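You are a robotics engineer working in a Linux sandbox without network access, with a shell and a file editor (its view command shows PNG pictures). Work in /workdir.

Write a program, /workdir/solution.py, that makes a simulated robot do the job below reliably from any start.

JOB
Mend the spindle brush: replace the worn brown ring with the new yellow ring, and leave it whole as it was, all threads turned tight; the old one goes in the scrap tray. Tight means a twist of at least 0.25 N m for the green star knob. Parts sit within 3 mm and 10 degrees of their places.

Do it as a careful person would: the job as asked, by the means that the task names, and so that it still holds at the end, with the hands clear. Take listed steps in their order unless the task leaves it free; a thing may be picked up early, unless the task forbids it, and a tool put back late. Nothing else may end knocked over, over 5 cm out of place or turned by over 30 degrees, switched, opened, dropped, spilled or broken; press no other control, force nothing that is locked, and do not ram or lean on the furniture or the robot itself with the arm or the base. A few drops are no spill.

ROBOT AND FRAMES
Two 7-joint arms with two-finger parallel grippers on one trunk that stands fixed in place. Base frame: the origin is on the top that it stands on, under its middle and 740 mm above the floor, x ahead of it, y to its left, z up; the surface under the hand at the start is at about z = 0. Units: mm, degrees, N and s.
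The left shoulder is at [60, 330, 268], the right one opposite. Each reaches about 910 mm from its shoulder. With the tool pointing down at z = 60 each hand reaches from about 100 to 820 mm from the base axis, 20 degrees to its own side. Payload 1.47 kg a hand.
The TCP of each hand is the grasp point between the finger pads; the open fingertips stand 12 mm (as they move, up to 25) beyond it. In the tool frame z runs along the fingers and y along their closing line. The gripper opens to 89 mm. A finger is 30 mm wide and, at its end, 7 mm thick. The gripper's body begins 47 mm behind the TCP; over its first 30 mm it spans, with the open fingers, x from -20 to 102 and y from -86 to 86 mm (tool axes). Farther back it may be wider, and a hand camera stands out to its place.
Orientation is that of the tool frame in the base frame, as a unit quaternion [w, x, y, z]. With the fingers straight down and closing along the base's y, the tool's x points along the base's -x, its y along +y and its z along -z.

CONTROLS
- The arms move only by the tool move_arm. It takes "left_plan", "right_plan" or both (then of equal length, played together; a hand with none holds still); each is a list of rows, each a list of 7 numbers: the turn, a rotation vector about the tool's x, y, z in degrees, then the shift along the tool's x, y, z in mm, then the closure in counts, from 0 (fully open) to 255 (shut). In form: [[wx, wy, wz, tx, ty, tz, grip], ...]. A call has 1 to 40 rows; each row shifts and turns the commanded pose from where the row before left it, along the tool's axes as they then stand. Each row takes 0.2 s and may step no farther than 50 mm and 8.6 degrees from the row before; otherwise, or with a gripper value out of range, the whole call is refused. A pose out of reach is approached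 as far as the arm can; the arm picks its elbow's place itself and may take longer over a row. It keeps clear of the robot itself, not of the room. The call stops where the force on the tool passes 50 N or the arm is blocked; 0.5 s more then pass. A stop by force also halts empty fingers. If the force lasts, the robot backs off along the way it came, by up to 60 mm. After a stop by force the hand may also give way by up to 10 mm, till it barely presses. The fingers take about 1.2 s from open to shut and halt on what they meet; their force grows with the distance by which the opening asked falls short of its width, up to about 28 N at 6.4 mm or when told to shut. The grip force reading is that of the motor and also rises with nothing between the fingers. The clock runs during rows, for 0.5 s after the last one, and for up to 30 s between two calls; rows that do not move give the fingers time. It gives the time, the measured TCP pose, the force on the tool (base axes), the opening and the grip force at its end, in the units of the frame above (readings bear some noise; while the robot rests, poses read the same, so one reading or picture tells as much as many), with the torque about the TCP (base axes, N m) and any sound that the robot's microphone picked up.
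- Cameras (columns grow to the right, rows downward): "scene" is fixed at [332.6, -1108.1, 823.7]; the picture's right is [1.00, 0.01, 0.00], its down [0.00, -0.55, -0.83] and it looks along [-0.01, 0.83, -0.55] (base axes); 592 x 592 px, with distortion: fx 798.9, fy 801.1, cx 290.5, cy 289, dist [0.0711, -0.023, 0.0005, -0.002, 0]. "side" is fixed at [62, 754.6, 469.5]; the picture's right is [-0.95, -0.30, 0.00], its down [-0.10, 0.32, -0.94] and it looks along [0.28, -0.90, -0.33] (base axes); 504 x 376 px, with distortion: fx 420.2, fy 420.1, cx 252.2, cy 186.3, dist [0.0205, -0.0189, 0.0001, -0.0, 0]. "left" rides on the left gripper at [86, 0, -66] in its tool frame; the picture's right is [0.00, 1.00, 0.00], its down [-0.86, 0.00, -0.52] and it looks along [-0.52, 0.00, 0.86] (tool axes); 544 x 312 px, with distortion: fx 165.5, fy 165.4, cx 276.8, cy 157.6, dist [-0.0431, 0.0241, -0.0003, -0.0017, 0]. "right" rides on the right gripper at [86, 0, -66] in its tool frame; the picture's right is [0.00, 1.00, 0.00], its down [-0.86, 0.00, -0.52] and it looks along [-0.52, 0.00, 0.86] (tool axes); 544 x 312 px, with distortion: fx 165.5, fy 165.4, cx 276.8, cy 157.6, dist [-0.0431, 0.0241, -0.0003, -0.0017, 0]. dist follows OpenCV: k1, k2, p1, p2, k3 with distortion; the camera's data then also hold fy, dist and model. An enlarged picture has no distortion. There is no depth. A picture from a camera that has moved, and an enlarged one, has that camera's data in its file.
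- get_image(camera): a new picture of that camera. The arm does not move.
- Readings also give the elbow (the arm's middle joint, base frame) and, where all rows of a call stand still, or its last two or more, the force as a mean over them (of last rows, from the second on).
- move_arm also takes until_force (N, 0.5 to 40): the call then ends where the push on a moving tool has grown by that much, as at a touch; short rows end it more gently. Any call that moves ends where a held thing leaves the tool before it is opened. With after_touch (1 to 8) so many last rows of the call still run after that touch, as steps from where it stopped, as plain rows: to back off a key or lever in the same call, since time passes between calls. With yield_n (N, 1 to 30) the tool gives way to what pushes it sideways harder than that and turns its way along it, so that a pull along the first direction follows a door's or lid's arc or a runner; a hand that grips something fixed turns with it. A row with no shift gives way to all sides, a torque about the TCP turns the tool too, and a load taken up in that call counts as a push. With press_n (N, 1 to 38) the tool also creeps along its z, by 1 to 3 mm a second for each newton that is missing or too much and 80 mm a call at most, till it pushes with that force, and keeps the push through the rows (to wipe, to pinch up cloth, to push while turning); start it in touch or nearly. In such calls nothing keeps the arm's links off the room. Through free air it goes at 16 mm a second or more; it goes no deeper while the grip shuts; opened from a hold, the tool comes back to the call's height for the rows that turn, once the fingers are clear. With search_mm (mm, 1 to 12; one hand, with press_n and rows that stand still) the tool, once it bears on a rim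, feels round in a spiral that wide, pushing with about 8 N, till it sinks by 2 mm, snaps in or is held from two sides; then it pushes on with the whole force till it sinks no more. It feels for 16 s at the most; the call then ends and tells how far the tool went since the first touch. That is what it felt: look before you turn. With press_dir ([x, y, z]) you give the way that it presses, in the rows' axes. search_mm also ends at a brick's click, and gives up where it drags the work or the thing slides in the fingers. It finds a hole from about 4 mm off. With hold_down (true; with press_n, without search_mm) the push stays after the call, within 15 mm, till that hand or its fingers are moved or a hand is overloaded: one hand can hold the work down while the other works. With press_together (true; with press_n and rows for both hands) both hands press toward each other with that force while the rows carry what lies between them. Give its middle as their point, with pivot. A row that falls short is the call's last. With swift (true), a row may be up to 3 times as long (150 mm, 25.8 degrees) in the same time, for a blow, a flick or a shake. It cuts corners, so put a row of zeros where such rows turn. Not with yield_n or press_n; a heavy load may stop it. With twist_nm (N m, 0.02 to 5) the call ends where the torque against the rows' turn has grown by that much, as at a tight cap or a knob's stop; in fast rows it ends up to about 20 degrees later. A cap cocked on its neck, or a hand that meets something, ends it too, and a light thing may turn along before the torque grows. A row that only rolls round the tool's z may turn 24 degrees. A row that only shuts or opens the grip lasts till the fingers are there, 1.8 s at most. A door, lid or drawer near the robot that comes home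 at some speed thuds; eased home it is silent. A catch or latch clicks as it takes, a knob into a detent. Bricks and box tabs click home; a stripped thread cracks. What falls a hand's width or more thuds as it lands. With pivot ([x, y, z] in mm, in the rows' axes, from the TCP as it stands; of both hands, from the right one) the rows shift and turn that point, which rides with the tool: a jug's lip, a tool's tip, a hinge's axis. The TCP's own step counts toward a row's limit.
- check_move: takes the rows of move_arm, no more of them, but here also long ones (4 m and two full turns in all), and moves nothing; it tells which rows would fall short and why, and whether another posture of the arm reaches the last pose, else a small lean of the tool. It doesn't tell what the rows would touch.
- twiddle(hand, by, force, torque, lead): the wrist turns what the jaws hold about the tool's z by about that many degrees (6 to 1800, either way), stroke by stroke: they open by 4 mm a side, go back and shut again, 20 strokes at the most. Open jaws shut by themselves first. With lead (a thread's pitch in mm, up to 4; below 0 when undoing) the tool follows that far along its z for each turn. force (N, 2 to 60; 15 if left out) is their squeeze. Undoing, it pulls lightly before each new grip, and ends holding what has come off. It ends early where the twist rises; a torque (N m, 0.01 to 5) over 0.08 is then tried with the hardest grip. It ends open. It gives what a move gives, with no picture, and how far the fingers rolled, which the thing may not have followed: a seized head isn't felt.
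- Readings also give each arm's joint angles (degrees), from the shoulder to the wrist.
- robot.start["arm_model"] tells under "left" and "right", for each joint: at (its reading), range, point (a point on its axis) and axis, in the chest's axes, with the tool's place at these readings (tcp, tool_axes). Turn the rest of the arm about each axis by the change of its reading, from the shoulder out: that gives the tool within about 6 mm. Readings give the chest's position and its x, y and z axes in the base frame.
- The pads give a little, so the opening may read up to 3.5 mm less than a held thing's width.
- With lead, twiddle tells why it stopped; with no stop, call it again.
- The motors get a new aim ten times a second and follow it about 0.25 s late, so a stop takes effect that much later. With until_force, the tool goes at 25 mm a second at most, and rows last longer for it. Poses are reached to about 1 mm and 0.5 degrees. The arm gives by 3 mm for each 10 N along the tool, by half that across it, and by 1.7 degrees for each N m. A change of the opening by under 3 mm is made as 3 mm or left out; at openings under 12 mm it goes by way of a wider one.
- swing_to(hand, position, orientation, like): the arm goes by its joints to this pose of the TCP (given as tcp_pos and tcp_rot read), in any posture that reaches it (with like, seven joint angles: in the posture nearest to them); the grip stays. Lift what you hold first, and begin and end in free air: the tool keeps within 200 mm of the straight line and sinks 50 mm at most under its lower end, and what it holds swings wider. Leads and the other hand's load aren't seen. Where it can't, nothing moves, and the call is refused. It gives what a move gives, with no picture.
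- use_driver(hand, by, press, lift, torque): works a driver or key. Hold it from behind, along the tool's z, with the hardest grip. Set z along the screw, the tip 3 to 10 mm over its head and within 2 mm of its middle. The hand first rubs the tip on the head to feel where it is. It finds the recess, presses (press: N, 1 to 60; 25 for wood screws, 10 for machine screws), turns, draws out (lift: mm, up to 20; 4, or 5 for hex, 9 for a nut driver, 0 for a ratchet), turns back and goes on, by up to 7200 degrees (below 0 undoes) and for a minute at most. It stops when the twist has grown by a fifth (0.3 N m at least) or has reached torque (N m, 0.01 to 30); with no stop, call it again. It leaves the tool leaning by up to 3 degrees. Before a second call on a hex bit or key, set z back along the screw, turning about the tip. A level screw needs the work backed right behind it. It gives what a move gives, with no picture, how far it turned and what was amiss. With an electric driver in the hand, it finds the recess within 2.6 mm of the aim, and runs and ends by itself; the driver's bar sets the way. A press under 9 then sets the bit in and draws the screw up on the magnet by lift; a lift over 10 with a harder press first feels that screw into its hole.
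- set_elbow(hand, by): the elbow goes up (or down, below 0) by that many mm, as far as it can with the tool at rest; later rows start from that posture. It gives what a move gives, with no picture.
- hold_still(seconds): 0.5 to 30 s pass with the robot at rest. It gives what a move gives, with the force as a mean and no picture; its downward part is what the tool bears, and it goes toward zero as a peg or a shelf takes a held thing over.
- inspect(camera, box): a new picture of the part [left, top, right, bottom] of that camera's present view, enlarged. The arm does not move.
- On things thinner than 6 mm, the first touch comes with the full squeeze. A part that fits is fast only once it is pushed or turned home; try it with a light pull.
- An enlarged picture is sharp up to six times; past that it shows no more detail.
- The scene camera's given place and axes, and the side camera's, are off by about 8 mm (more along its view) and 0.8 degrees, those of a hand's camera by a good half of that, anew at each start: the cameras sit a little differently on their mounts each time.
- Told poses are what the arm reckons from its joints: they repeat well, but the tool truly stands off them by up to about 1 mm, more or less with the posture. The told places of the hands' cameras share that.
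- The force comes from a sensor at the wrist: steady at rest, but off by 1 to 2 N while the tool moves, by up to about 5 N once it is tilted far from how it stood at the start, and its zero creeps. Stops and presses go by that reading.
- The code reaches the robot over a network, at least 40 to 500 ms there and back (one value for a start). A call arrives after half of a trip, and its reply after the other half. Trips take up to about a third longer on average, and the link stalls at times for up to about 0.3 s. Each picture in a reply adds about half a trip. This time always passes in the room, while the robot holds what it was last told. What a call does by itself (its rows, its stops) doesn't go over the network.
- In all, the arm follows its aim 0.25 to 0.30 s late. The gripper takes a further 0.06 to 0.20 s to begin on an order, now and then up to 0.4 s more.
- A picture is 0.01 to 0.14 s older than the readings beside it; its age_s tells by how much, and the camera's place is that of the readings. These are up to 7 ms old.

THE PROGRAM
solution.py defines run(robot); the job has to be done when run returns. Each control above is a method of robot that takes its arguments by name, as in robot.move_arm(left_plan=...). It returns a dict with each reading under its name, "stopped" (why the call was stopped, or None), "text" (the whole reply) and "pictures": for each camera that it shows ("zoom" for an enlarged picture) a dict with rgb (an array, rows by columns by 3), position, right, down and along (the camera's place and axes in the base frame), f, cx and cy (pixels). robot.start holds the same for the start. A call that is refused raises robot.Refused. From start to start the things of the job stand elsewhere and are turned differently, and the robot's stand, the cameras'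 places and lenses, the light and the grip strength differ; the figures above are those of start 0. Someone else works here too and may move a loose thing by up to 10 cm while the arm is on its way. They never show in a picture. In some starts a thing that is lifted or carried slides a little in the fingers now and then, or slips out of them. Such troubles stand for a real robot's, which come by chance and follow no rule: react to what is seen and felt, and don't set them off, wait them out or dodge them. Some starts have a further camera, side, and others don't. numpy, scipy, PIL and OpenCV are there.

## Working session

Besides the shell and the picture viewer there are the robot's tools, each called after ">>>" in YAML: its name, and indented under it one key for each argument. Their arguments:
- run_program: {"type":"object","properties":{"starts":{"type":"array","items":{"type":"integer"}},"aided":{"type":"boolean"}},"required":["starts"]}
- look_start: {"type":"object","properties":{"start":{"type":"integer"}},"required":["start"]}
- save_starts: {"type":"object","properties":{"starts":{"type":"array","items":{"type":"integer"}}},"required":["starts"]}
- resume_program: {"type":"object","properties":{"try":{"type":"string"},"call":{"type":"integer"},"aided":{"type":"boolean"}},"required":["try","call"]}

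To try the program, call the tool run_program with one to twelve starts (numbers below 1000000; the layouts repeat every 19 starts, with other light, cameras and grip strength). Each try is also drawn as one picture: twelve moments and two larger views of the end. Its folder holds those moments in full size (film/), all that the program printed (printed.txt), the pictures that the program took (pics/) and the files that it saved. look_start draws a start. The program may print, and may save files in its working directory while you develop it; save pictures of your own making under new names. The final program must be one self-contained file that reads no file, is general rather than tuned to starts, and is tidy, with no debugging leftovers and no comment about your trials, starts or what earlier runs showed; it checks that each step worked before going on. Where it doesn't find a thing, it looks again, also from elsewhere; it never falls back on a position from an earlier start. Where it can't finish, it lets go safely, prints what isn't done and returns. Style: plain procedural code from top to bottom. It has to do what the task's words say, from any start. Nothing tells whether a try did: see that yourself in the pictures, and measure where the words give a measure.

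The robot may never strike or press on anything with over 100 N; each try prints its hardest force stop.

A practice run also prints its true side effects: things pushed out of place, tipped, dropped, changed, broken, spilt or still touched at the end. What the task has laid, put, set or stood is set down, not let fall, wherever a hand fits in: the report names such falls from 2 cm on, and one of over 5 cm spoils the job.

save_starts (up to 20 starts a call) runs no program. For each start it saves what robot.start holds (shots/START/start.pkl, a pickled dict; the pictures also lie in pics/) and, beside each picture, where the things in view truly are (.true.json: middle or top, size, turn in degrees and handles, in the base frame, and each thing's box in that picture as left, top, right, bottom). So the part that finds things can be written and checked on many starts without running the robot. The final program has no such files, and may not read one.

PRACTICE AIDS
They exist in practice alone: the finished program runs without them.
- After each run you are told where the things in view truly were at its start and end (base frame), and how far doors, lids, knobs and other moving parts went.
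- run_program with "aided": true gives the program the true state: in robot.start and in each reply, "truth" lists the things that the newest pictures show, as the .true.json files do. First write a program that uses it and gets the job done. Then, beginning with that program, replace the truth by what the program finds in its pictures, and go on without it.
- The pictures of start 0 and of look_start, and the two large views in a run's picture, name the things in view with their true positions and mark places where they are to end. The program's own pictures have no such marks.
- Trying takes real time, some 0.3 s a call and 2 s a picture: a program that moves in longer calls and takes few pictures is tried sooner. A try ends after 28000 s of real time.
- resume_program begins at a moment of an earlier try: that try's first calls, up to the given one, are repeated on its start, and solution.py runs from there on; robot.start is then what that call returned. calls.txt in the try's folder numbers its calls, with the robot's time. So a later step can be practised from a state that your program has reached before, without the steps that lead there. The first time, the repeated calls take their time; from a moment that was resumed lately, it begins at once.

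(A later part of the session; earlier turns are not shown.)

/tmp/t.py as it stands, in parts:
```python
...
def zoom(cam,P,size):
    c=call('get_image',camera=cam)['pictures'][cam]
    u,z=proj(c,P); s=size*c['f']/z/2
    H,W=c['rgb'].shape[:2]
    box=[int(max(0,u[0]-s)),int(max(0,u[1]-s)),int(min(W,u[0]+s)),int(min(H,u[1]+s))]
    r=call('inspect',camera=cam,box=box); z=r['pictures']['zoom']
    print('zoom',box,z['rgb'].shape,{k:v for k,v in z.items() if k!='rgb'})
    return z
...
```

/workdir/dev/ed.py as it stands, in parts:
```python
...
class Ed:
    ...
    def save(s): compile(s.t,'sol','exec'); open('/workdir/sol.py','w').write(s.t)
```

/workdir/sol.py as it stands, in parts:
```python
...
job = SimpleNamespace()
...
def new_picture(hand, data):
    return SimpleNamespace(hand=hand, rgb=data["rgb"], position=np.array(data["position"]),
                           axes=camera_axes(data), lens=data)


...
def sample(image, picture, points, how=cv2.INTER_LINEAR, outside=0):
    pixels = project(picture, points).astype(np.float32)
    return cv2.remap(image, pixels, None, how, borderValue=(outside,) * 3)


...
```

```bash
cd /workdir; grep -v "likeness\|> rest\|< measure\|choose_grip" runs/009_start1/log.txt | awk '$1>73.8 && $1<185' | cut -c1-170 | sed 's/  */ /g' | cut -c1-150; grep -h "fit_edges\|note_shaft\|< calibrate" runs/009_start[13]/log.txt | grep -v "knob.* 14 =" | sed 's/  */ /g' | sed 's/pic //; s/\[[^]]*\] [0-9] [0-9]* *= /= /'
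```

```text
 84.4 . 40 sw l [ 223.1 -120.4 241.8] F [0.1 0. 0. ] Mz 0.0 w 75.2 J 69 1 1 113 0 65 160 
 87.7 . 41 mo l [ 223.1 -120.7 180.7] F [ 0.1 0.1 -0.2] Mz 0.01 w 75.2 J 69 5 1 119 0 56 160 
 87.7 < lower left [ 223. -120.5 180.9] _ 8 = -0.19 
 87.7 . 42 inspect
 87.7 < fit_edges pic knob [ 223. -126.5 154. ] 5 0 = ([ 223.3 -120.9 154. ],0,0.71) ERR [ 0.3 -0.9 0. ] yaw -90.0 tilt 0
 91.8 . 43 mo l [ 222.9 -120.5 180.5] F [-0.1 0. -0.1] Mz 0.0 w 75.2 J 51 5 20 120 -2 56 -154 
 92.7 . 44 mo l [ 222.8 -120.5 180.4] F [-0.1 0. -0.1] Mz -0.01 w 75.2 J 51 5 20 120 -2 56 -153 
 94.9 . 45 mo l [ 223. -120.2 180.6] F [0. 0.1 0. ] Mz 0.03 w 41.3 J 51 5 20 120 -2 56 -153 
 98.4 . 46 mo l [ 222.9 -119.9 181.5] F [-0.6 0.8 2.4] Mz -0.04 w 41.3 J 58 5 12 119 -1 56 161 
 99.7 . 47 mo l [ 223.1 -120.1 180.6] F [-0.1 0. 0. ] Mz 0.0 w 58.1 J 58 5 12 119 -1 56 161 
 103.2 . 48 mo l [ 223.3 -120.8 180.6] F [0. 0.1 0. ] Mz 0.0 w 58.1 J 42 6 29 119 -3 56 -152 
 104.2 . 49 mo l [ 223.4 -120.6 180.5] F [ 0.1 0. -0.1] Mz -0.01 w 58.1 J 42 6 29 119 -3 56 -152 
 106.2 . 50 mo l [ 223.6 -120.4 180.7] F [0.1 0.3 0.1] Mz 0.0 w 42.7 J 42 6 29 119 -3 56 -152 
 109.7 . 51 mo l [ 222.9 -120.5 181.8] F [0.3 1.4 2.4] Mz -0.05 w 42.7 J 53 5 18 119 -2 56 162 
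 111.0 . 52 mo l [ 222.8 -120.5 180.9] F [ 0.1 0.1 -0.1] Mz 0.0 w 58.4 J 53 5 18 119 -2 56 162 
 114.5 . 53 mo l [ 222.8 -120.4 180.9] F [ 0.1 0.1 -0.3] Mz 0.0 w 58.4 J 44 5 27 119 -3 56 -153 
 115.4 . 54 mo l [ 222.8 -120.3 180.7] F [ 0. 0. -0.2] Mz 0.0 w 58.4 J 44 5 27 119 -3 56 -152 
 117.5 . 55 mo l [ 223. -120.2 180.9] F [0.2 0. 0.1] Mz -0.01 w 41.6 J 44 5 27 119 -3 56 -152 
 121.0 . 56 mo l [ 223. -120.1 181.9] F [-0.1 1. 2.4] Mz -0.04 w 41.3 J 54 5 16 119 -2 56 161 
 122.3 . 57 mo l [ 222.9 -120.2 181. ] F [ 0.1 0. -0.1] Mz -0.01 w 58.1 J 54 5 16 119 -2 56 162 
 125.8 . 58 mo l [ 222.6 -120.1 181.4] F [0.1 0. 0. ] Mz -0.01 w 58.1 J 45 5 26 119 -3 56 -153 
 126.7 . 59 mo l [ 222.9 -120.1 181.1] F [ 0. -0.1 0. ] Mz -0.01 w 58.1 J 45 5 26 119 -3 56 -153 
 128.7 . 60 mo l [ 222.9 -120.1 181.2] F [-0.1 -0.1 0.1] Mz -0.01 w 38.1 J 45 5 26 119 -3 56 -153 
 132.2 . 61 mo l [ 222.8 -120.3 182.3] F [-0.2 1.1 2.6] Mz -0.05 w 38.1 J 55 5 16 119 -2 56 162 
 133.8 . 62 mo l [ 223.3 -120.8 180.5] F [-0.2 -0.1 -0.1] Mz -0.01 w 58.1 J 55 5 16 119 -2 56 162 
 137.3 . 63 mo l [ 223.3 -120.9 180.4] F [ 0.1 -0.1 -0.2] Mz 0.0 w 58.1 J 38 6 33 119 -4 56 -152 
 138.2 . 64 mo l [ 223. -121.1 180.5] F [-0.1 0. -0.1] Mz 0.0 w 58.1 J 38 6 33 119 -4 56 -152 
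 140.2 . 65 mo l [ 223.4 -120.7 180.7] F [0. 0.2 0.2] Mz 0.01 w 41.3 J 38 6 33 119 -4 56 -152 
 143.7 . 66 mo l [ 223. -120.3 181.7] F [0.3 1.2 2.5] Mz -0.04 w 40.9 J 51 5 20 119 -2 56 161 
 145.0 . 67 mo l [ 223. -120.2 180.8] F [-0.1 0.1 -0.1] Mz 0.0 w 58.4 J 51 5 20 119 -2 56 161 
 148.5 . 68 mo l [ 222.8 -120.4 180.6] F [ 0.2 0. -0.3] Mz 0.0 w 58.4 J 34 6 37 119 -4 56 -152 
 149.4 . 69 mo l [ 223. -120.2 180.6] F [ 0. 0.1 -0.1] Mz 0.0 w 58.4 J 34 6 37 119 -4 56 -152 
 151.5 . 70 mo l [ 223.2 -120.1 180.8] F [0. 0.1 0.1] Mz 0.0 w 42.7 J 34 6 37 119 -4 56 -152 
 155.0 . 71 mo l [ 223. -120.4 181.9] F [-0.6 0.9 2.2] Mz -0.04 w 42.7 J 48 5 22 119 -2 56 162 
 156.4 . 72 mo l [ 223. -120.4 181.9] F [-0.1 -0.1 -0.2] Mz 0.05 w 42.7 J 48 5 23 119 -2 56 162 stopped in row 4 (left hand): the force on the tool ch
 157.3 . 73 mo l [ 223. -120.4 181.9] F [-0.4 0.9 2.2] Mz -0.04 w 42.7 J 48 5 23 119 -2 56 162 
 157.3 < knob_is_free left = False 
 158.6 . 74 mo l [ 222.9 -120.1 180.7] F [ 0.2 -0.2 -0.2] Mz 0.0 w 58.4 J 48 5 23 119 -2 56 162 
 162.1 . 75 mo l [ 222.9 -120.4 180.9] F [-0.1 -0.4 -0.1] Mz -0.01 w 58.4 J 31 6 40 119 -5 57 -151 
 163.0 . 76 mo l [ 222.5 -120.1 187.5] F [ 0.2 0. -0.3] Mz 0.0 w 58.4 J 31 5 40 119 -4 57 -151 
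 165.1 . 77 mo l [ 222.7 -120. 187.6] F [0.2 0.3 0. ] Mz -0.02 w 41.6 J 31 5 40 119 -4 57 -151 
 168.6 . 78 mo l [ 223.2 -120.4 188.3] F [-0.5 1.3 2.7] Mz -0.02 w 41.6 J 45 5 26 119 -2 57 162 
 170.5 . 79 mo l [ 223.2 -120.1 199.5] F [ 0.1 -0.2 -0.4] Mz -0.01 w 41.6 J 45 4 26 118 -2 59 162 
 170.5 < knob_is_free left = True 
 171.8 . 80 mo l [ 222.7 -120.7 242.8] F [ 0. -0.2 -0.5] Mz -0.01 w 41.6 J 45 2 26 113 -1 66 161 
 171.8 > lay_aside left
 171.8 < free_place knob left 0 left = ([ 336. -176. 0.],-270) 
 171.8 > set_down [ 336. -176. 0.] -270
 173.7 . 81 sw l [ 335.6 -176.3 241.4] F [ 0. 0.2 -0.2] Mz 0.0 w 41.6 J 61 20 1 89 0 71 152 
 176.0 . 82 mo l [ 335.2 -175.5 63.6] F [0.1 0. 0. ] Mz 0.0 w 41.6 J 61 32 1 102 0 46 152 
 177.9 . 83 mo l [ 335.4 -175.6 35.4] F [ 0. 0. -0.2] Mz 0.0 w 41.6 J 61 34 1 102 0 43 152 
 177.9 < lower left [ 336. -176. 34.9] _ 4 = 0.51 
 179.9 . 84 mo l [ 335.6 -175.8 27.1] F [ 0.2 -0.2 0.4] Mz 0.0 w 41.6 J 61 36 0 102 0 42 152 stopped in row 7 (left hand): the force on the tool chang
 181.2 . 85 mo l [ 335.7 -176. 27.1] F [-0.1 0.1 0.5] Mz 0.0 w 41.6 J 61 36 0 102 0 42 152 stopped in row 3 (left hand): the force on the tool changed
 181.2 < lower left [ 336. -176. 18.9] _ 4 = 8.21 
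 182.6 . 86 mo l [ 335.7 -176. 27. ] F [ 0. -0.1 0. ] Mz -0.01 w 60.5 J 61 36 0 102 0 42 152 
 39.5 < calibrate = None [ 0.1 -0.3 -3.1 0.1 0.3 -0.4] [ 223.4 -120.4 0. ]
 73.7 < calibrate = None [ 1.6 -0.2 8.6 -0.5 0.3 -0.3] [ 223. -120.5 0. ]
 87.7 < fit_edges knob = ([ 223.3 -120.9 154. ],0,0.71) ERR [ 0.3 -0.9 0. ] yaw -90.0 tilt 0
 221.5 < fit_edges white = ([ 223. -120.5 128. ],-0.30,0.78) ERR [ 0. -0.5 1. ] yaw -90.0 tilt 0
 221.5 < note_shaft upper white ring = None [ 223. -120.5 0. ] -0.3
 274.8 < fit_edges white = ([ 223. -120.4 102. ],-2.10,0.65) ERR [ 0. -0.4 0. ] yaw -90.0 tilt 0
 274.8 < note_shaft lower white ring = None [ 223. -120.4 0. ] -1.2
 361.6 < fit_edges yellow = ([259. -16.9 0. ],-34.80,0.77) ERR [-0. 0.1 0. ] yaw -35.0 tilt 0
 368.3 < fit_edges yellow = ([259. -17.2 0. ],-33.60,0.77) ERR [ 0. -0.2 0. ] yaw -35.0 tilt 0
 379.8 < fit_edges yellow = ([ 273.7 -121.1 214.8],-2.70,0.79) ERR [ 0.7 -0.1 -0.2] yaw -93.0 tilt 0
 423.4 < fit_edges spacer = ([ 32.3 -144. 0. ],0,0.81) ERR [0.3 0. 0. ] yaw -60.0 tilt 0
 41.1 < calibrate = None [-3.3 -1.3 5.4 -0.1 0.3 -0.1] [223.5 129.5 0. ]
 68.1 < calibrate = None [ 2.4 1. -7.2 0.7 -0.4 -0.1] [223.5 128.8 0. ]
 77.1 < fit_edges knob = ([223.6 128.9 154. ],0,0.70) ERR [ 0.6 -1.1 0. ] yaw -90.0 tilt 0
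 218.7 < fit_edges white = ([223.8 129. 128. ],0.00,0.75) ERR [ 0.8 -1. 1. ] yaw -90.0 tilt 0
 218.7 < note_shaft upper white ring = None [223.8 129. 0. ] 0.0
 268.4 < fit_edges white = ([223.5 128.4 102. ],-46.80,0.49) ERR [ 0.5 -1.6 0. ] yaw -90.0 tilt 0
 268.4 < note_shaft lower white ring = None [223.6 128.7 0. ] 21.6
 353.2 < fit_edges yellow = ([273.9 -62. 0. ],-10.20,0.79) ERR [-0.1 -1. 0. ] yaw 77.0 tilt 0
 360.6 < fit_edges yellow = ([274.3 -61.9 0. ],-9.60,0.79) ERR [ 0.3 -0.9 0. ] yaw 77.0 tilt 0
```

```bash
cd /workdir; ls runs/009_start3/pics | tr '\n' ' ' | cut -c1-700; cat > dev/ld.py <<'E'
import sys,pickle,glob,json; sys.path.insert(0,'/workdir')
import sol; from sol import *
from PIL import Image
def load(f,hand='left'):
    f=glob.glob(f+'*.png')[0]
    c=json.load(open(f[:-4]+'.json')); c['rgb']=np.array(Image.open(f).convert('RGB')); return new_picture(hand,c)
def ortho(p,P,half,res):
    a=np.arange(-half,half+1e-6,res); X,Y=np.meshgrid(a,-a)
    return sample(p.rgb,p,np.stack([X+P[0],Y+P[1],0*X+P[2]],-1))
def bright(a): return np.clip(255*(a/255.)**.6*1.1,0,255).astype('uint8')
E
cat > /tmp/s.py <<'E'
exec(open('dev/ld.py').read())
o=[]
job.mount_error={'left':np.array([1.6,-.2,8.6,-.5,.3,-.3])}
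for n in (27,33,35,42):
    a=bright(ortho(load('runs/009_start1/pics/%03d'%n),(223,-120.5,174),30,.15))
    for r in (4.4,17.3): cv2.ellipse(a,(200,200),(int(r/.15),)*2,0,0,40,(255,0,0),1); cv2.ellipse(a,(200,200),(int(r/.15),)*2,0,180,220,(255,0,0),1)
    o.append(a)
job.mount_error={'left':np.array([2.4,1,-7.2,.7,-.4,-.1])}
fs=sorted(glob.glob('runs/009_start3/pics/*zoom.png'))
for f,P in ((fs[-4],(223.5,129,144)),(fs[-3],(223.5,129,118)),(fs[-2],(274,-62,16)),(fs[-1],(274,-62,16))):
    o.append(bright(ortho(load(f[:-9]),P,20,.1)))
Image.fromarray(np.vstack([np.hstack(o[:4]),np.hstack(o[4:])])).save('/tmp/a.png')
E
python3 /tmp/s.py
```

```text
000_left.json 000_left.png 000_right.json 000_right.png 000_scene.json 000_scene.png 000_side.json 000_side.png 008_right.json 008_right.png 009_left.json 009_left.png 015_zoom.json 015_zoom.png 018_zoom.json 018_zoom.png 020_zoom.json 020_zoom.png 023_zoom.json 023_zoom.png 025_zoom.json 025_zoom.png 027_zoom.json 027_zoom.png 029_zoom.json 029_zoom.png 037_zoom.json 037_zoom.png 039_zoom.json 039_zoom.png 042_zoom.json 042_zoom.png 044_zoom.json 044_zoom.png 046_zoom.json 046_zoom.png 048_zoom.json 048_zoom.png 051_zoom.json 051_zoom.png 055_zoom.json 055_zoom.png 140_zoom.json 140_zoom.png 168_zoom.json 168_zoom.png 200_left.json 200_left.png 209_left.json 209_left.png 213_zoom.json 213_zTraceback (most recent call last):
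  File "/tmp/s.py", line 5, in <module>
    a=bright(ortho(load('runs/009_start1/pics/%03d'%n),(223,-120.5,174),30,.15))
                   ~~~~^^^^^^^^^^^^^^^^^^^^^^^^^^^^^^^
  File "<string>", line 5, in load
IndexError: list index out of range
```

View /tmp/a.png

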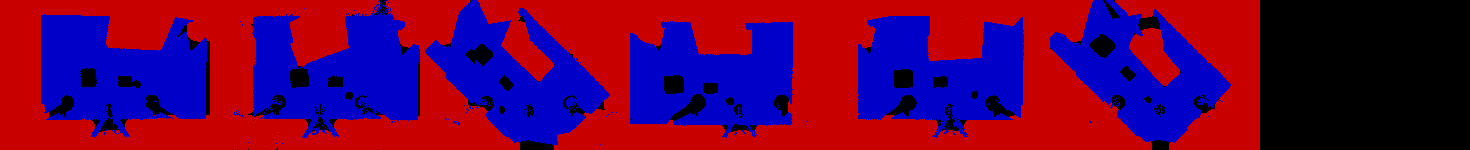

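```bash
cd /workdir && wc -l sol.py && sed -n 1,420p sol.py
```

```text
1197 sol.py
"""Mend the spindle brush: put the yellow ring in the place of the worn brown one.

Lengths are in mm, angles in degrees and forces in N, all in the base frame. A hand's attitude is
a heading (the side on which its camera stands) and a tilt of the fingers toward that heading.
"""
from types import SimpleNamespace

import cv2
import numpy as np
from scipy.optimize import least_squares
from scipy.spatial.transform import Rotation

SIDE = {"left": 1, "right": -1}
OTHER = {"left": "right", "right": "left"}

# What comes off the spindle, from the top down: name, kind and height of the underside.
STACK = [("knob", "knob", 154), ("flange", "flange", 144), ("upper white ring", "white", 128),
         ("upper spacer", "spacer", 118), ("lower white ring", "white", 102),
         ("lower spacer", "spacer", 92), ("brown ring", "brown", 76)]
# For each kind: diameter, height and the radius at which its coloured face begins.
SIZES = {"knob": (40, 20, 5), "flange": (40, 10, 10), "spacer": (28, 10, 9), "white": (55, 16, 15),
         "brown": (55, 16, 15), "yellow": (55, 16, 15), "tray": (130, 30, 0)}
RINGS = ("white", "brown", "yellow")
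STUD_TOP, PLATE_TOP, TRAY_FLOOR = 168, 12, 4
PITCH = 1.25           # of the knob's thread
TIGHT = 0.45           # N m given to the knob; the job asks for 0.25 at least
LEAN = 35              # at this tilt the stud passes between the palm and the camera
CARRY, LOOK = 215, 45  # height of a part's underside in transit, and of the last look before a grip
HEADINGS = np.arange(-180, 180, 15)

# Colours as log ratios to the table's: red over green, blue over green, and brightness.
COLOURS = [("table", 0, 0, 0), ("pale", 0.11, -0.11, 0.2), ("grey", 0.1, -0.07, -0.9),
           ("plate", 0, -0.14, -0.7), ("knob", -0.48, -0.51, -0.7), ("knob", -0.2, -0.32, -0.3),
           ("spacer", 1.1, 0, -0.5), ("spacer", 0.55, -0.02, -0.3), ("brown", 0.3, -0.38, -0.6),
           ("yellow", 0.29, -0.85, -0.3), ("tray", 0.76, -0.6, -0.5)]
COLOUR_OF = {"white": "pale", "flange": "pale"}

# Edges seen from above: radius of the corners, their angles in one quadrant, depth below the top.
ROUND = range(0, 90, 15)
HUB = [(14.5, (20, 45, 70), 0), (10.4, (45,), 0), (8.9, (45,), 1)]
EDGES = {"knob": [(17.3, ROUND, 0), (19.1, ROUND, 1.8), (4.4, (0, 30, 60), 0)],
         "flange": [(20.1, ROUND, 0), (9.85, ROUND, 0), (8.75, ROUND, 1)],
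         "spacer": [(14.05, ROUND, 0), (9.85, ROUND, 0), (8.75, ROUND, 1)],
         "white": HUB, "brown": HUB, "yellow": HUB}

# The map of the table top: a grid of points at z = 0.
CELL = 8
GRID = np.stack(np.meshgrid(np.arange(-320, 880, CELL), np.arange(-800, 880, CELL), [0.0],
                            indexing="ij"), -1)[:, :, 0]

job = SimpleNamespace()


# ---------------------------------------------------------------- geometry

def wrap(angle, period=360):
    return (angle + period / 2) % period - period / 2


def direction(heading):
    return np.array([np.cos(np.radians(heading)), np.sin(np.radians(heading)), 0.0])


def attitude(heading, tilt):
    """The tool's axes, as columns."""
    cos, sin = np.cos(np.radians(tilt)), np.sin(np.radians(tilt))
    x = cos * direction(heading) + [0, 0, sin]
    z = sin * direction(heading) - [0, 0, cos]
    return np.column_stack([x, np.cross(z, x), z])


def at_height(point, z):
    return np.array([point[0], point[1], z], float)


def apart(a, b):
    """Distance as seen from above."""
    return np.linalg.norm(np.asarray(a)[..., :2] - np.asarray(b)[..., :2], axis=-1)


def fingertip(opening):
    """How far the fingertips stand beyond the TCP; the fingers swing on 55 mm links."""
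    return np.sqrt(55 ** 2 - (opening / 2 - 9) ** 2) - 30


def grip_pose(part, underside, heading, tilt):
    """The tool's pose that holds the part there, the fingers ending level with its underside."""
    cos, sin = np.cos(np.radians(tilt)), np.sin(np.radians(tilt))
    tip = fingertip(part.width)
    up = 15 * sin + tip * cos + (3 if part.kind == "knob" else 0.5)
    back = (tip - 4 - 16 * cos) * sin
    return underside + [0, 0, up] - back * direction(heading), attitude(heading, tilt)


# ---------------------------------------------------------------- the arms' model

def forward(hand, angles):
    """For rows of joint angles: the TCP, the tool's axes, and a point and axis of each joint."""
    model = job.robot.start["arm_model"][hand]
    turn = np.tile(np.eye(3), (len(angles), 1, 1))
    shift = np.tile(job.robot.start["chest position"], (len(angles), 1))
    points, axes = [], []
    for joint in range(7):
        axis = np.array(model["axis"][joint]) / np.linalg.norm(model["axis"][joint])
        points.append(turn @ model["point"][joint] + shift)
        axes.append(turn @ axis)
        change = np.radians(angles[:, joint] - model["at"][joint])
        turn = turn @ Rotation.from_rotvec(change[:, None] * axis).as_matrix()
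        shift = points[-1] - turn @ model["point"][joint]
    return (turn @ model["tcp"] + shift, turn @ np.transpose(model["tool_axes"]),
            np.stack(points, 1), np.stack(axes, 1))


def inverse(hand, poses):
    """Elbow-up joint angles for the poses, and the degrees they have to spare (< 0: no reach)."""
    goals, facings = np.array([p[0] for p in poses], float), np.array([p[1] for p in poses])
    wrist = goals - 247 * facings[:, :, 2] - [60, 330 * SIDE[hand], 0]
    bearing = np.degrees(np.arctan2(wrist[:, 1], wrist[:, 0]))
    heading = np.degrees(np.arctan2(facings[:, 1, 0], facings[:, 0, 0]))
    angles = np.tile([0.0, 5, 0, 105, 0, 70, 0], (len(poses), 1))
    angles[:, 0], angles[:, 6] = -SIDE[hand] * bearing, SIDE[hand] * (heading - bearing)
    used = [0, 1, 3, 4, 5, 6]
    for _ in range(20):
        tcp, facing, points, axes = forward(hand, angles)
        twist = Rotation.from_matrix(facings @ facing.transpose(0, 2, 1)).as_rotvec()
        error = np.hstack([goals - tcp, 200 * twist])
        slope = np.concatenate([np.cross(axes, tcp[:, None] - points), 200 * axes], 2)[:, used]
        step = np.linalg.solve(slope @ slope.transpose(0, 2, 1) + 100 * np.eye(6),
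                               slope @ error[:, :, None])[:, :, 0]
        angles[:, used] += np.degrees(step / np.maximum(1, abs(step).max(1, keepdims=True) / 0.35))
    angles = wrap(angles)
    low, high = np.transpose(job.robot.start["arm_model"][hand]["range"])
    spare = np.min([np.minimum(angles - low, high - angles).min(1),
                    angles[:, 3] - 40, angles[:, 5] - 12], axis=0)
    return angles, np.where(np.linalg.norm(error, axis=1) < 2, spare, -100)


def arm_balls(hand, angles, opening):
    """Balls that cover the arm: the centres for each row of angles, and the radii.

    The first 7 cover shoulder and upper arm, the next 7 elbow and forearm, the rest the hand.
    """
    tcp, facing, points, axes = forward(hand, angles)
    shoulder, elbow, wrist = points[:, 1], points[:, 3], points[:, 5]
    upper, fore = (points[:, 2] - shoulder) / 293, SIDE[hand] * axes[:, 4]
    inward, outward = -SIDE[hand] * axes[:, 1], SIDE[hand] * axes[:, 3]
    links = [(shoulder + up * upper + out * inward, 52)
             for up, out in ((0, 0), (0, 65), (70, 65), (110, 10), (160, 0), (210, 0), (255, 0))]
    links += [(elbow + out * outward, 52) for out in (0, 65)]
    links += [(wrist + back * fore + out * outward, 48)
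              for back, out in ((290, 60), (235, 20), (180, 0), (120, 0), (60, 0))]
    links += [(wrist + out * axes[:, 5], 48) for out in (-30, 30)]
    y, tip = opening / 2, fingertip(opening)
    tool = [(0, 0, -150, 44), (0, 0, -195, 46), (0, 0, -245, 48), (-48, 0, -105, 24),
            (86, 0, -66, 24), (55, 0, -100, 12)]
    for s in (-1, 1):
        tool += [(7, s * (y + 3), tip - 8, 9), (-7, s * (y + 3), tip - 8, 9),
                 (0, s * (y + 4), tip - 34, 16), (0, s * (y + 18), tip - 64, 22),
                 (0, s * 24, -72, 30), (0, s * 14, -110, 40)]
    links += [(tcp + facing @ ball[:3], ball[3]) for ball in tool]
    return np.stack([link[0] for link in links], 1), np.array([link[1] for link in links], float)


def trunk_balls():
    """Balls that cover the two arms' columns and the mast between them."""
    balls = [(60, y, z, 52) for y in (-330, 330) for z in range(20, 240, 35)]
    balls += [(-10, y, 40, 40) for y in (-330, 330)]
    balls += [(0, 0, z, 48) for z in (0, 30)] + [(x, 0, 100, 34) for x in range(-90, 70, 35)]
    balls += [(-min(130, 0.31 * (z - 105)), 0, z, 24) for z in range(130, 800, 30)]
    return np.array(balls, float)[:, :3], np.array(balls, float)[:, 3]


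def lumps(ignore):
    """What stands on the table, as upright rings: centre, mid radius, half thickness and top."""
    found = [((60, y), 0, 68, 15) for y in (-330, 330)]
    if job.axis is not None and "spindle" not in ignore:
        found.append((job.axis, 0, 28, 176))
    if job.axis is not None and "plate" not in ignore:
        found.append((job.axis, 0, 62, PLATE_TOP))
    for thing in job.things:
        if thing.place is not None and not thing.mounted and thing.name not in ignore:
            shape = (76, 16) if thing.kind == "tray" else (0, thing.width / 2)
            found.append((thing.place, *shape, thing.place[2] + thing.height))
    return found


def room_at(points):
    """Distance from the leaflet and the table's edges, seen from above (< 0: beyond them)."""
    index = np.round((points[..., :2] - GRID[0, 0, :2]) / CELL).astype(int)
    index = np.clip(index, 0, np.array(job.room.shape) - 1)
    return job.room[index[..., 0], index[..., 1]]


def clearance(hand, angles, opening, other_angles, ignore=(), load=0):
    """For each row of joint angles, the least gap between the arm (with its load) and all else."""
    centres, radii = arm_balls(hand, angles, opening)
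    if load:
        tcp, facing = forward(hand, angles)[:2]
        centres = np.concatenate([centres, (tcp + 14 * facing[:, :, 2])[:, None]], 1)
        radii = np.append(radii, load)
    own = np.linalg.norm(centres[:, 14:, None] - centres[:, None, :7], axis=3)
    gaps = [(own - radii[14:, None] - radii[:7]).min((1, 2))]
    centres, radii = centres[:, 7:], radii[7:]
    other, other_radii = arm_balls(OTHER[hand], np.array([other_angles], float), 89)
    for fixed, fixed_radii in (trunk_balls(), (other[0], other_radii)):
        between = np.linalg.norm(centres[:, :, None] - fixed, axis=3)
        gaps.append((between - radii[:, None] - fixed_radii).min((1, 2)))
    # The robot keeps clear of itself, so a slight overlap of the balls is still worth a try.
    gaps = [np.maximum(gap - 5, 5 + 0.2 * gap) for gap in gaps]
    z = centres[:, :, 2]
    for centre, middle, half, top in lumps(ignore):
        beside = abs(apart(centres, centre) - middle) - half
        gaps.append((np.hypot(np.maximum(beside, 0), np.maximum(z - top, 0)) - radii).min(1))
    # The leaflet, and whatever is off the table, counts as a steep bank 275 mm high.
    gaps.append((np.maximum(0.32 * z + 0.95 * room_at(centres), z - 275) - radii).min(1))
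    return np.min(gaps, axis=0)


def ease(hand, poses, opening, ignore=()):
    """How much the poses have to spare, in joint range and in room, with the other arm at rest."""
    angles, spare = inverse(hand, poses)
    resting = job.rest_angles[OTHER[hand]]
    return np.minimum(2 * spare, clearance(hand, angles, opening, resting, ignore))


def grip_ease(hand, part, underside, headings, tilt):
    """For each heading, the ease of the whole way down to a part lying there."""
    heights = (underside[2], LOOK, 120, CARRY)
    poses = [grip_pose(part, at_height(underside, z), h, tilt) for h in headings for z in heights]
    ignore = [part.name, "plate"] if underside[2] >= PLATE_TOP else [part.name]
    return ease(hand, poses, part.width + 20, ignore).reshape(len(headings), -1).min(1)


# ---------------------------------------------------------------- moving

def command(name, **arguments):
    reply = getattr(job.robot, name)(**arguments)
    if "left_tcp_pos" in reply:
        job.reading = reply
    return reply


def pose(hand):
    w, x, y, z = job.reading[hand + "_tcp_rot"]
    return np.array(job.reading[hand + "_tcp_pos"]), Rotation.from_quat([x, y, z, w]).as_matrix()


def heading_of(hand):
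    facing = job.aim[hand][1]
    return np.degrees(np.arctan2(facing[1, 0], facing[0, 0]))


def play(hand, rows, goal, **stops):
    """Run rows that lead to the goal pose; tells whether the hand got there."""
    plan = [[float(v) for v in row] + [job.closure[hand]] for row in rows]
    stopped = command("move_arm", **{hand + "_plan": plan}, **stops)["stopped"]
    position, facing = pose(hand)
    arrived = (not stopped and np.linalg.norm(position - goal[0]) < 5
               and Rotation.from_matrix(facing.T @ goal[1]).magnitude() < np.radians(4))
    job.aim[hand] = goal if arrived else (position, facing)
    return arrived


def move(hand, position, facing=None, step=35, **stops):
    """Move the tool along a straight line; tells whether it got there."""
    start, axes = job.aim[hand]
    facing = axes if facing is None else facing
    turn = Rotation.from_matrix(axes.T @ facing).as_rotvec()
    count = max(np.linalg.norm(position - start) / step, np.degrees(np.linalg.norm(turn)) / 8)
    count = int(np.clip(np.ceil(count), 1, 40))
    rows = []
    for _ in range(count):
        rows.append([*np.degrees(turn / count), *(axes.T @ (position - start) / count)])
        axes = axes @ Rotation.from_rotvec(turn / count).as_matrix()
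    return play(hand, rows, (position, facing), **stops)


def roll(hand, angle, step=24, **stops):
    """Roll the tool about its own z; with the fingers down, > 0 is clockwise from above."""
    position, axes = job.aim[hand]
    count = int(np.ceil(abs(angle) / step))
    facing = axes @ Rotation.from_euler("z", angle, degrees=True).as_matrix()
    return play(hand, [[0, 0, angle / count, 0, 0, 0]] * count, (position, facing), **stops)


def lower(hand, position, facing, force, step=5):
    """Go down until something resists twice at one height; returns the height that is left."""
    for _ in range(5):
        before = pose(hand)[0][2]
        if move(hand, position, facing, step, until_force=force) or before - pose(hand)[0][2] < 2:
            break
    return pose(hand)[0][2] - position[2]


def rise(hand, z=CARRY + 28):
    """Go straight up, if the tool is lower than that."""
    position = job.aim[hand][0]
    if position[2] < z - 10 and not move(hand, at_height(position, z), step=15):
        if not move(hand, at_height(position, z), step=15) and pose(hand)[0][2] < z - 25:
            raise RuntimeError(f"the {hand} hand cannot rise")


def closure_for(opening):
    return int(np.clip((89 - opening) / 0.35, 0, 255)) if opening else 255


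def set_opening(hand, opening):
    job.closure[hand] = closure_for(opening)
    play(hand, [[0] * 6], job.aim[hand])


def holds(hand, part):
    return abs(job.reading[hand + "_width"] - part.width) < (4 if part.kind == "knob" else 2.5)


def routes(hand, goal):
    """Ways to the goal pose as lists of joint angles, the clear and short ones first."""
    now, end = np.array(job.reading[hand + "_joint angles"]), inverse(hand, [goal])[0][0]
    ways = [[now, end]]
    for z in (320, 400, 480):
        lifted = [(at_height(p, max(z, p[2])), facing) for p, facing in (pose(hand), goal)]
        angles, spare = inverse(hand, lifted)
        ways.append([now, *angles[spare > 0], end])
    if job.rest_angles:
        ways += [[*way[:2], job.rest_angles[hand], *way[-2:]] for way in ways[1:]]
    other = job.reading[OTHER[hand] + "_joint angles"]
    opening, load = job.reading[hand + "_width"], 30 * (job.held is not None)
    gaps = []
    for way in ways:
        path = np.vstack([np.linspace(a, b, 25) for a, b in zip(way, way[1:])])
        gap = clearance(hand, path, opening, other, load=load)
        gaps.append(min(0, gap.min() - min(15, gap[0] - 3, gap[-1] - 3)))
    return [ways[i] for i in np.argsort(-np.array(gaps), kind="stable") if gaps[i] > -15]


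def swing(hand, way):
    """Follow a list of joint angles, in pieces short enough to stay near it."""
    for a, b in zip(way, way[1:]):
        pieces = int(np.ceil(abs(b - a)[:6].max() / 70)) if abs(b - a).max() > 0.3 else 0
        for angles in np.linspace(a, b, pieces + 1)[1:]:
            tcp, facing = forward(hand, angles[None])[:2]
            x, y, z, w = Rotation.from_matrix(facing[0]).as_quat().tolist()
            try:
                reply = command("swing_to", hand=hand, position=tcp[0].tolist(),
                                orientation=[w, x, y, z], like=angles.tolist())
            except job.robot.Refused:
                return False
            job.aim[hand] = pose(hand)
            if reply["stopped"]:
                return False
    return True


def travel(hand, goal):
    """Take the hand over all obstacles to the goal pose."""
    rise(hand)
    for attempt in range(4):
        ways = routes(hand, goal)
        if ways and swing(hand, ways[min(attempt, len(ways) - 1)]):
            job.resting[hand] = False
            return
    raise RuntimeError(f"the {hand} arm finds no clear way")


def rest(hand):
    if job.rest_poses and not job.resting[hand]:
        travel(hand, job.rest_poses[hand])
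        job.resting[hand] = True


def reach(hand, goal):
    """Travel to the goal pose, once the other arm has made way."""
    rest(OTHER[hand])
    travel(hand, goal)


# ---------------------------------------------------------------- pictures

def camera_axes(data):
    return np.column_stack([data["right"], data["down"], data["along"]])


def new_picture(hand, data):
    return SimpleNamespace(hand=hand, rgb=data["rgb"], position=np.array(data["position"]),
                           axes=camera_axes(data), lens=data)


def true_camera(picture, error=None):
    """The camera's place and axes, corrected for how it really sits on its mount."""
    error = job.mount_error[picture.hand] if error is None else error
    return (picture.position + picture.axes @ error[:3],
            picture.axes @ Rotation.from_rotvec(np.radians(error[3:6])).as_matrix())


def project(picture, points, error=None):
    position, axes = true_camera(picture, error)
    seen = (points - position) @ axes
    x, y = np.moveaxis(seen[..., :2] / np.maximum(seen[..., 2:], 1), -1, 0)
    lens = picture.lens
    if "dist" in lens:
        k1, k2, p1, p2 = lens["dist"][:4]
        r = x * x + y * y
        gain = 1 + k1 * r + k2 * r * r
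        x, y = (x * gain + 2 * p1 * x * y + p2 * (r + 2 * x * x),
                y * gain + 2 * p2 * x * y + p1 * (r + 2 * y * y))
    return np.stack([lens["cx"] + lens["f"] * x, lens["cy"] + lens.get("fy", lens["f"]) * y], -1)


def wide_picture(hand):
    picture = new_picture(hand, command("get_image", camera=hand)["pictures"][hand])
    return picture


def close_up(hand, point, size):
    """An enlarged picture of a patch of that size around the point."""
    (position, facing), (offset, axes) = pose(hand), job.mount[hand]
    view = new_picture(hand, job.robot.start["pictures"][hand])
    view.position, view.axes = position + facing @ offset, facing @ axes
    middle = project(view, point)
    half = size / 2 * view.lens["f"] / ((point - view.position) @ view.axes[:, 2])
```

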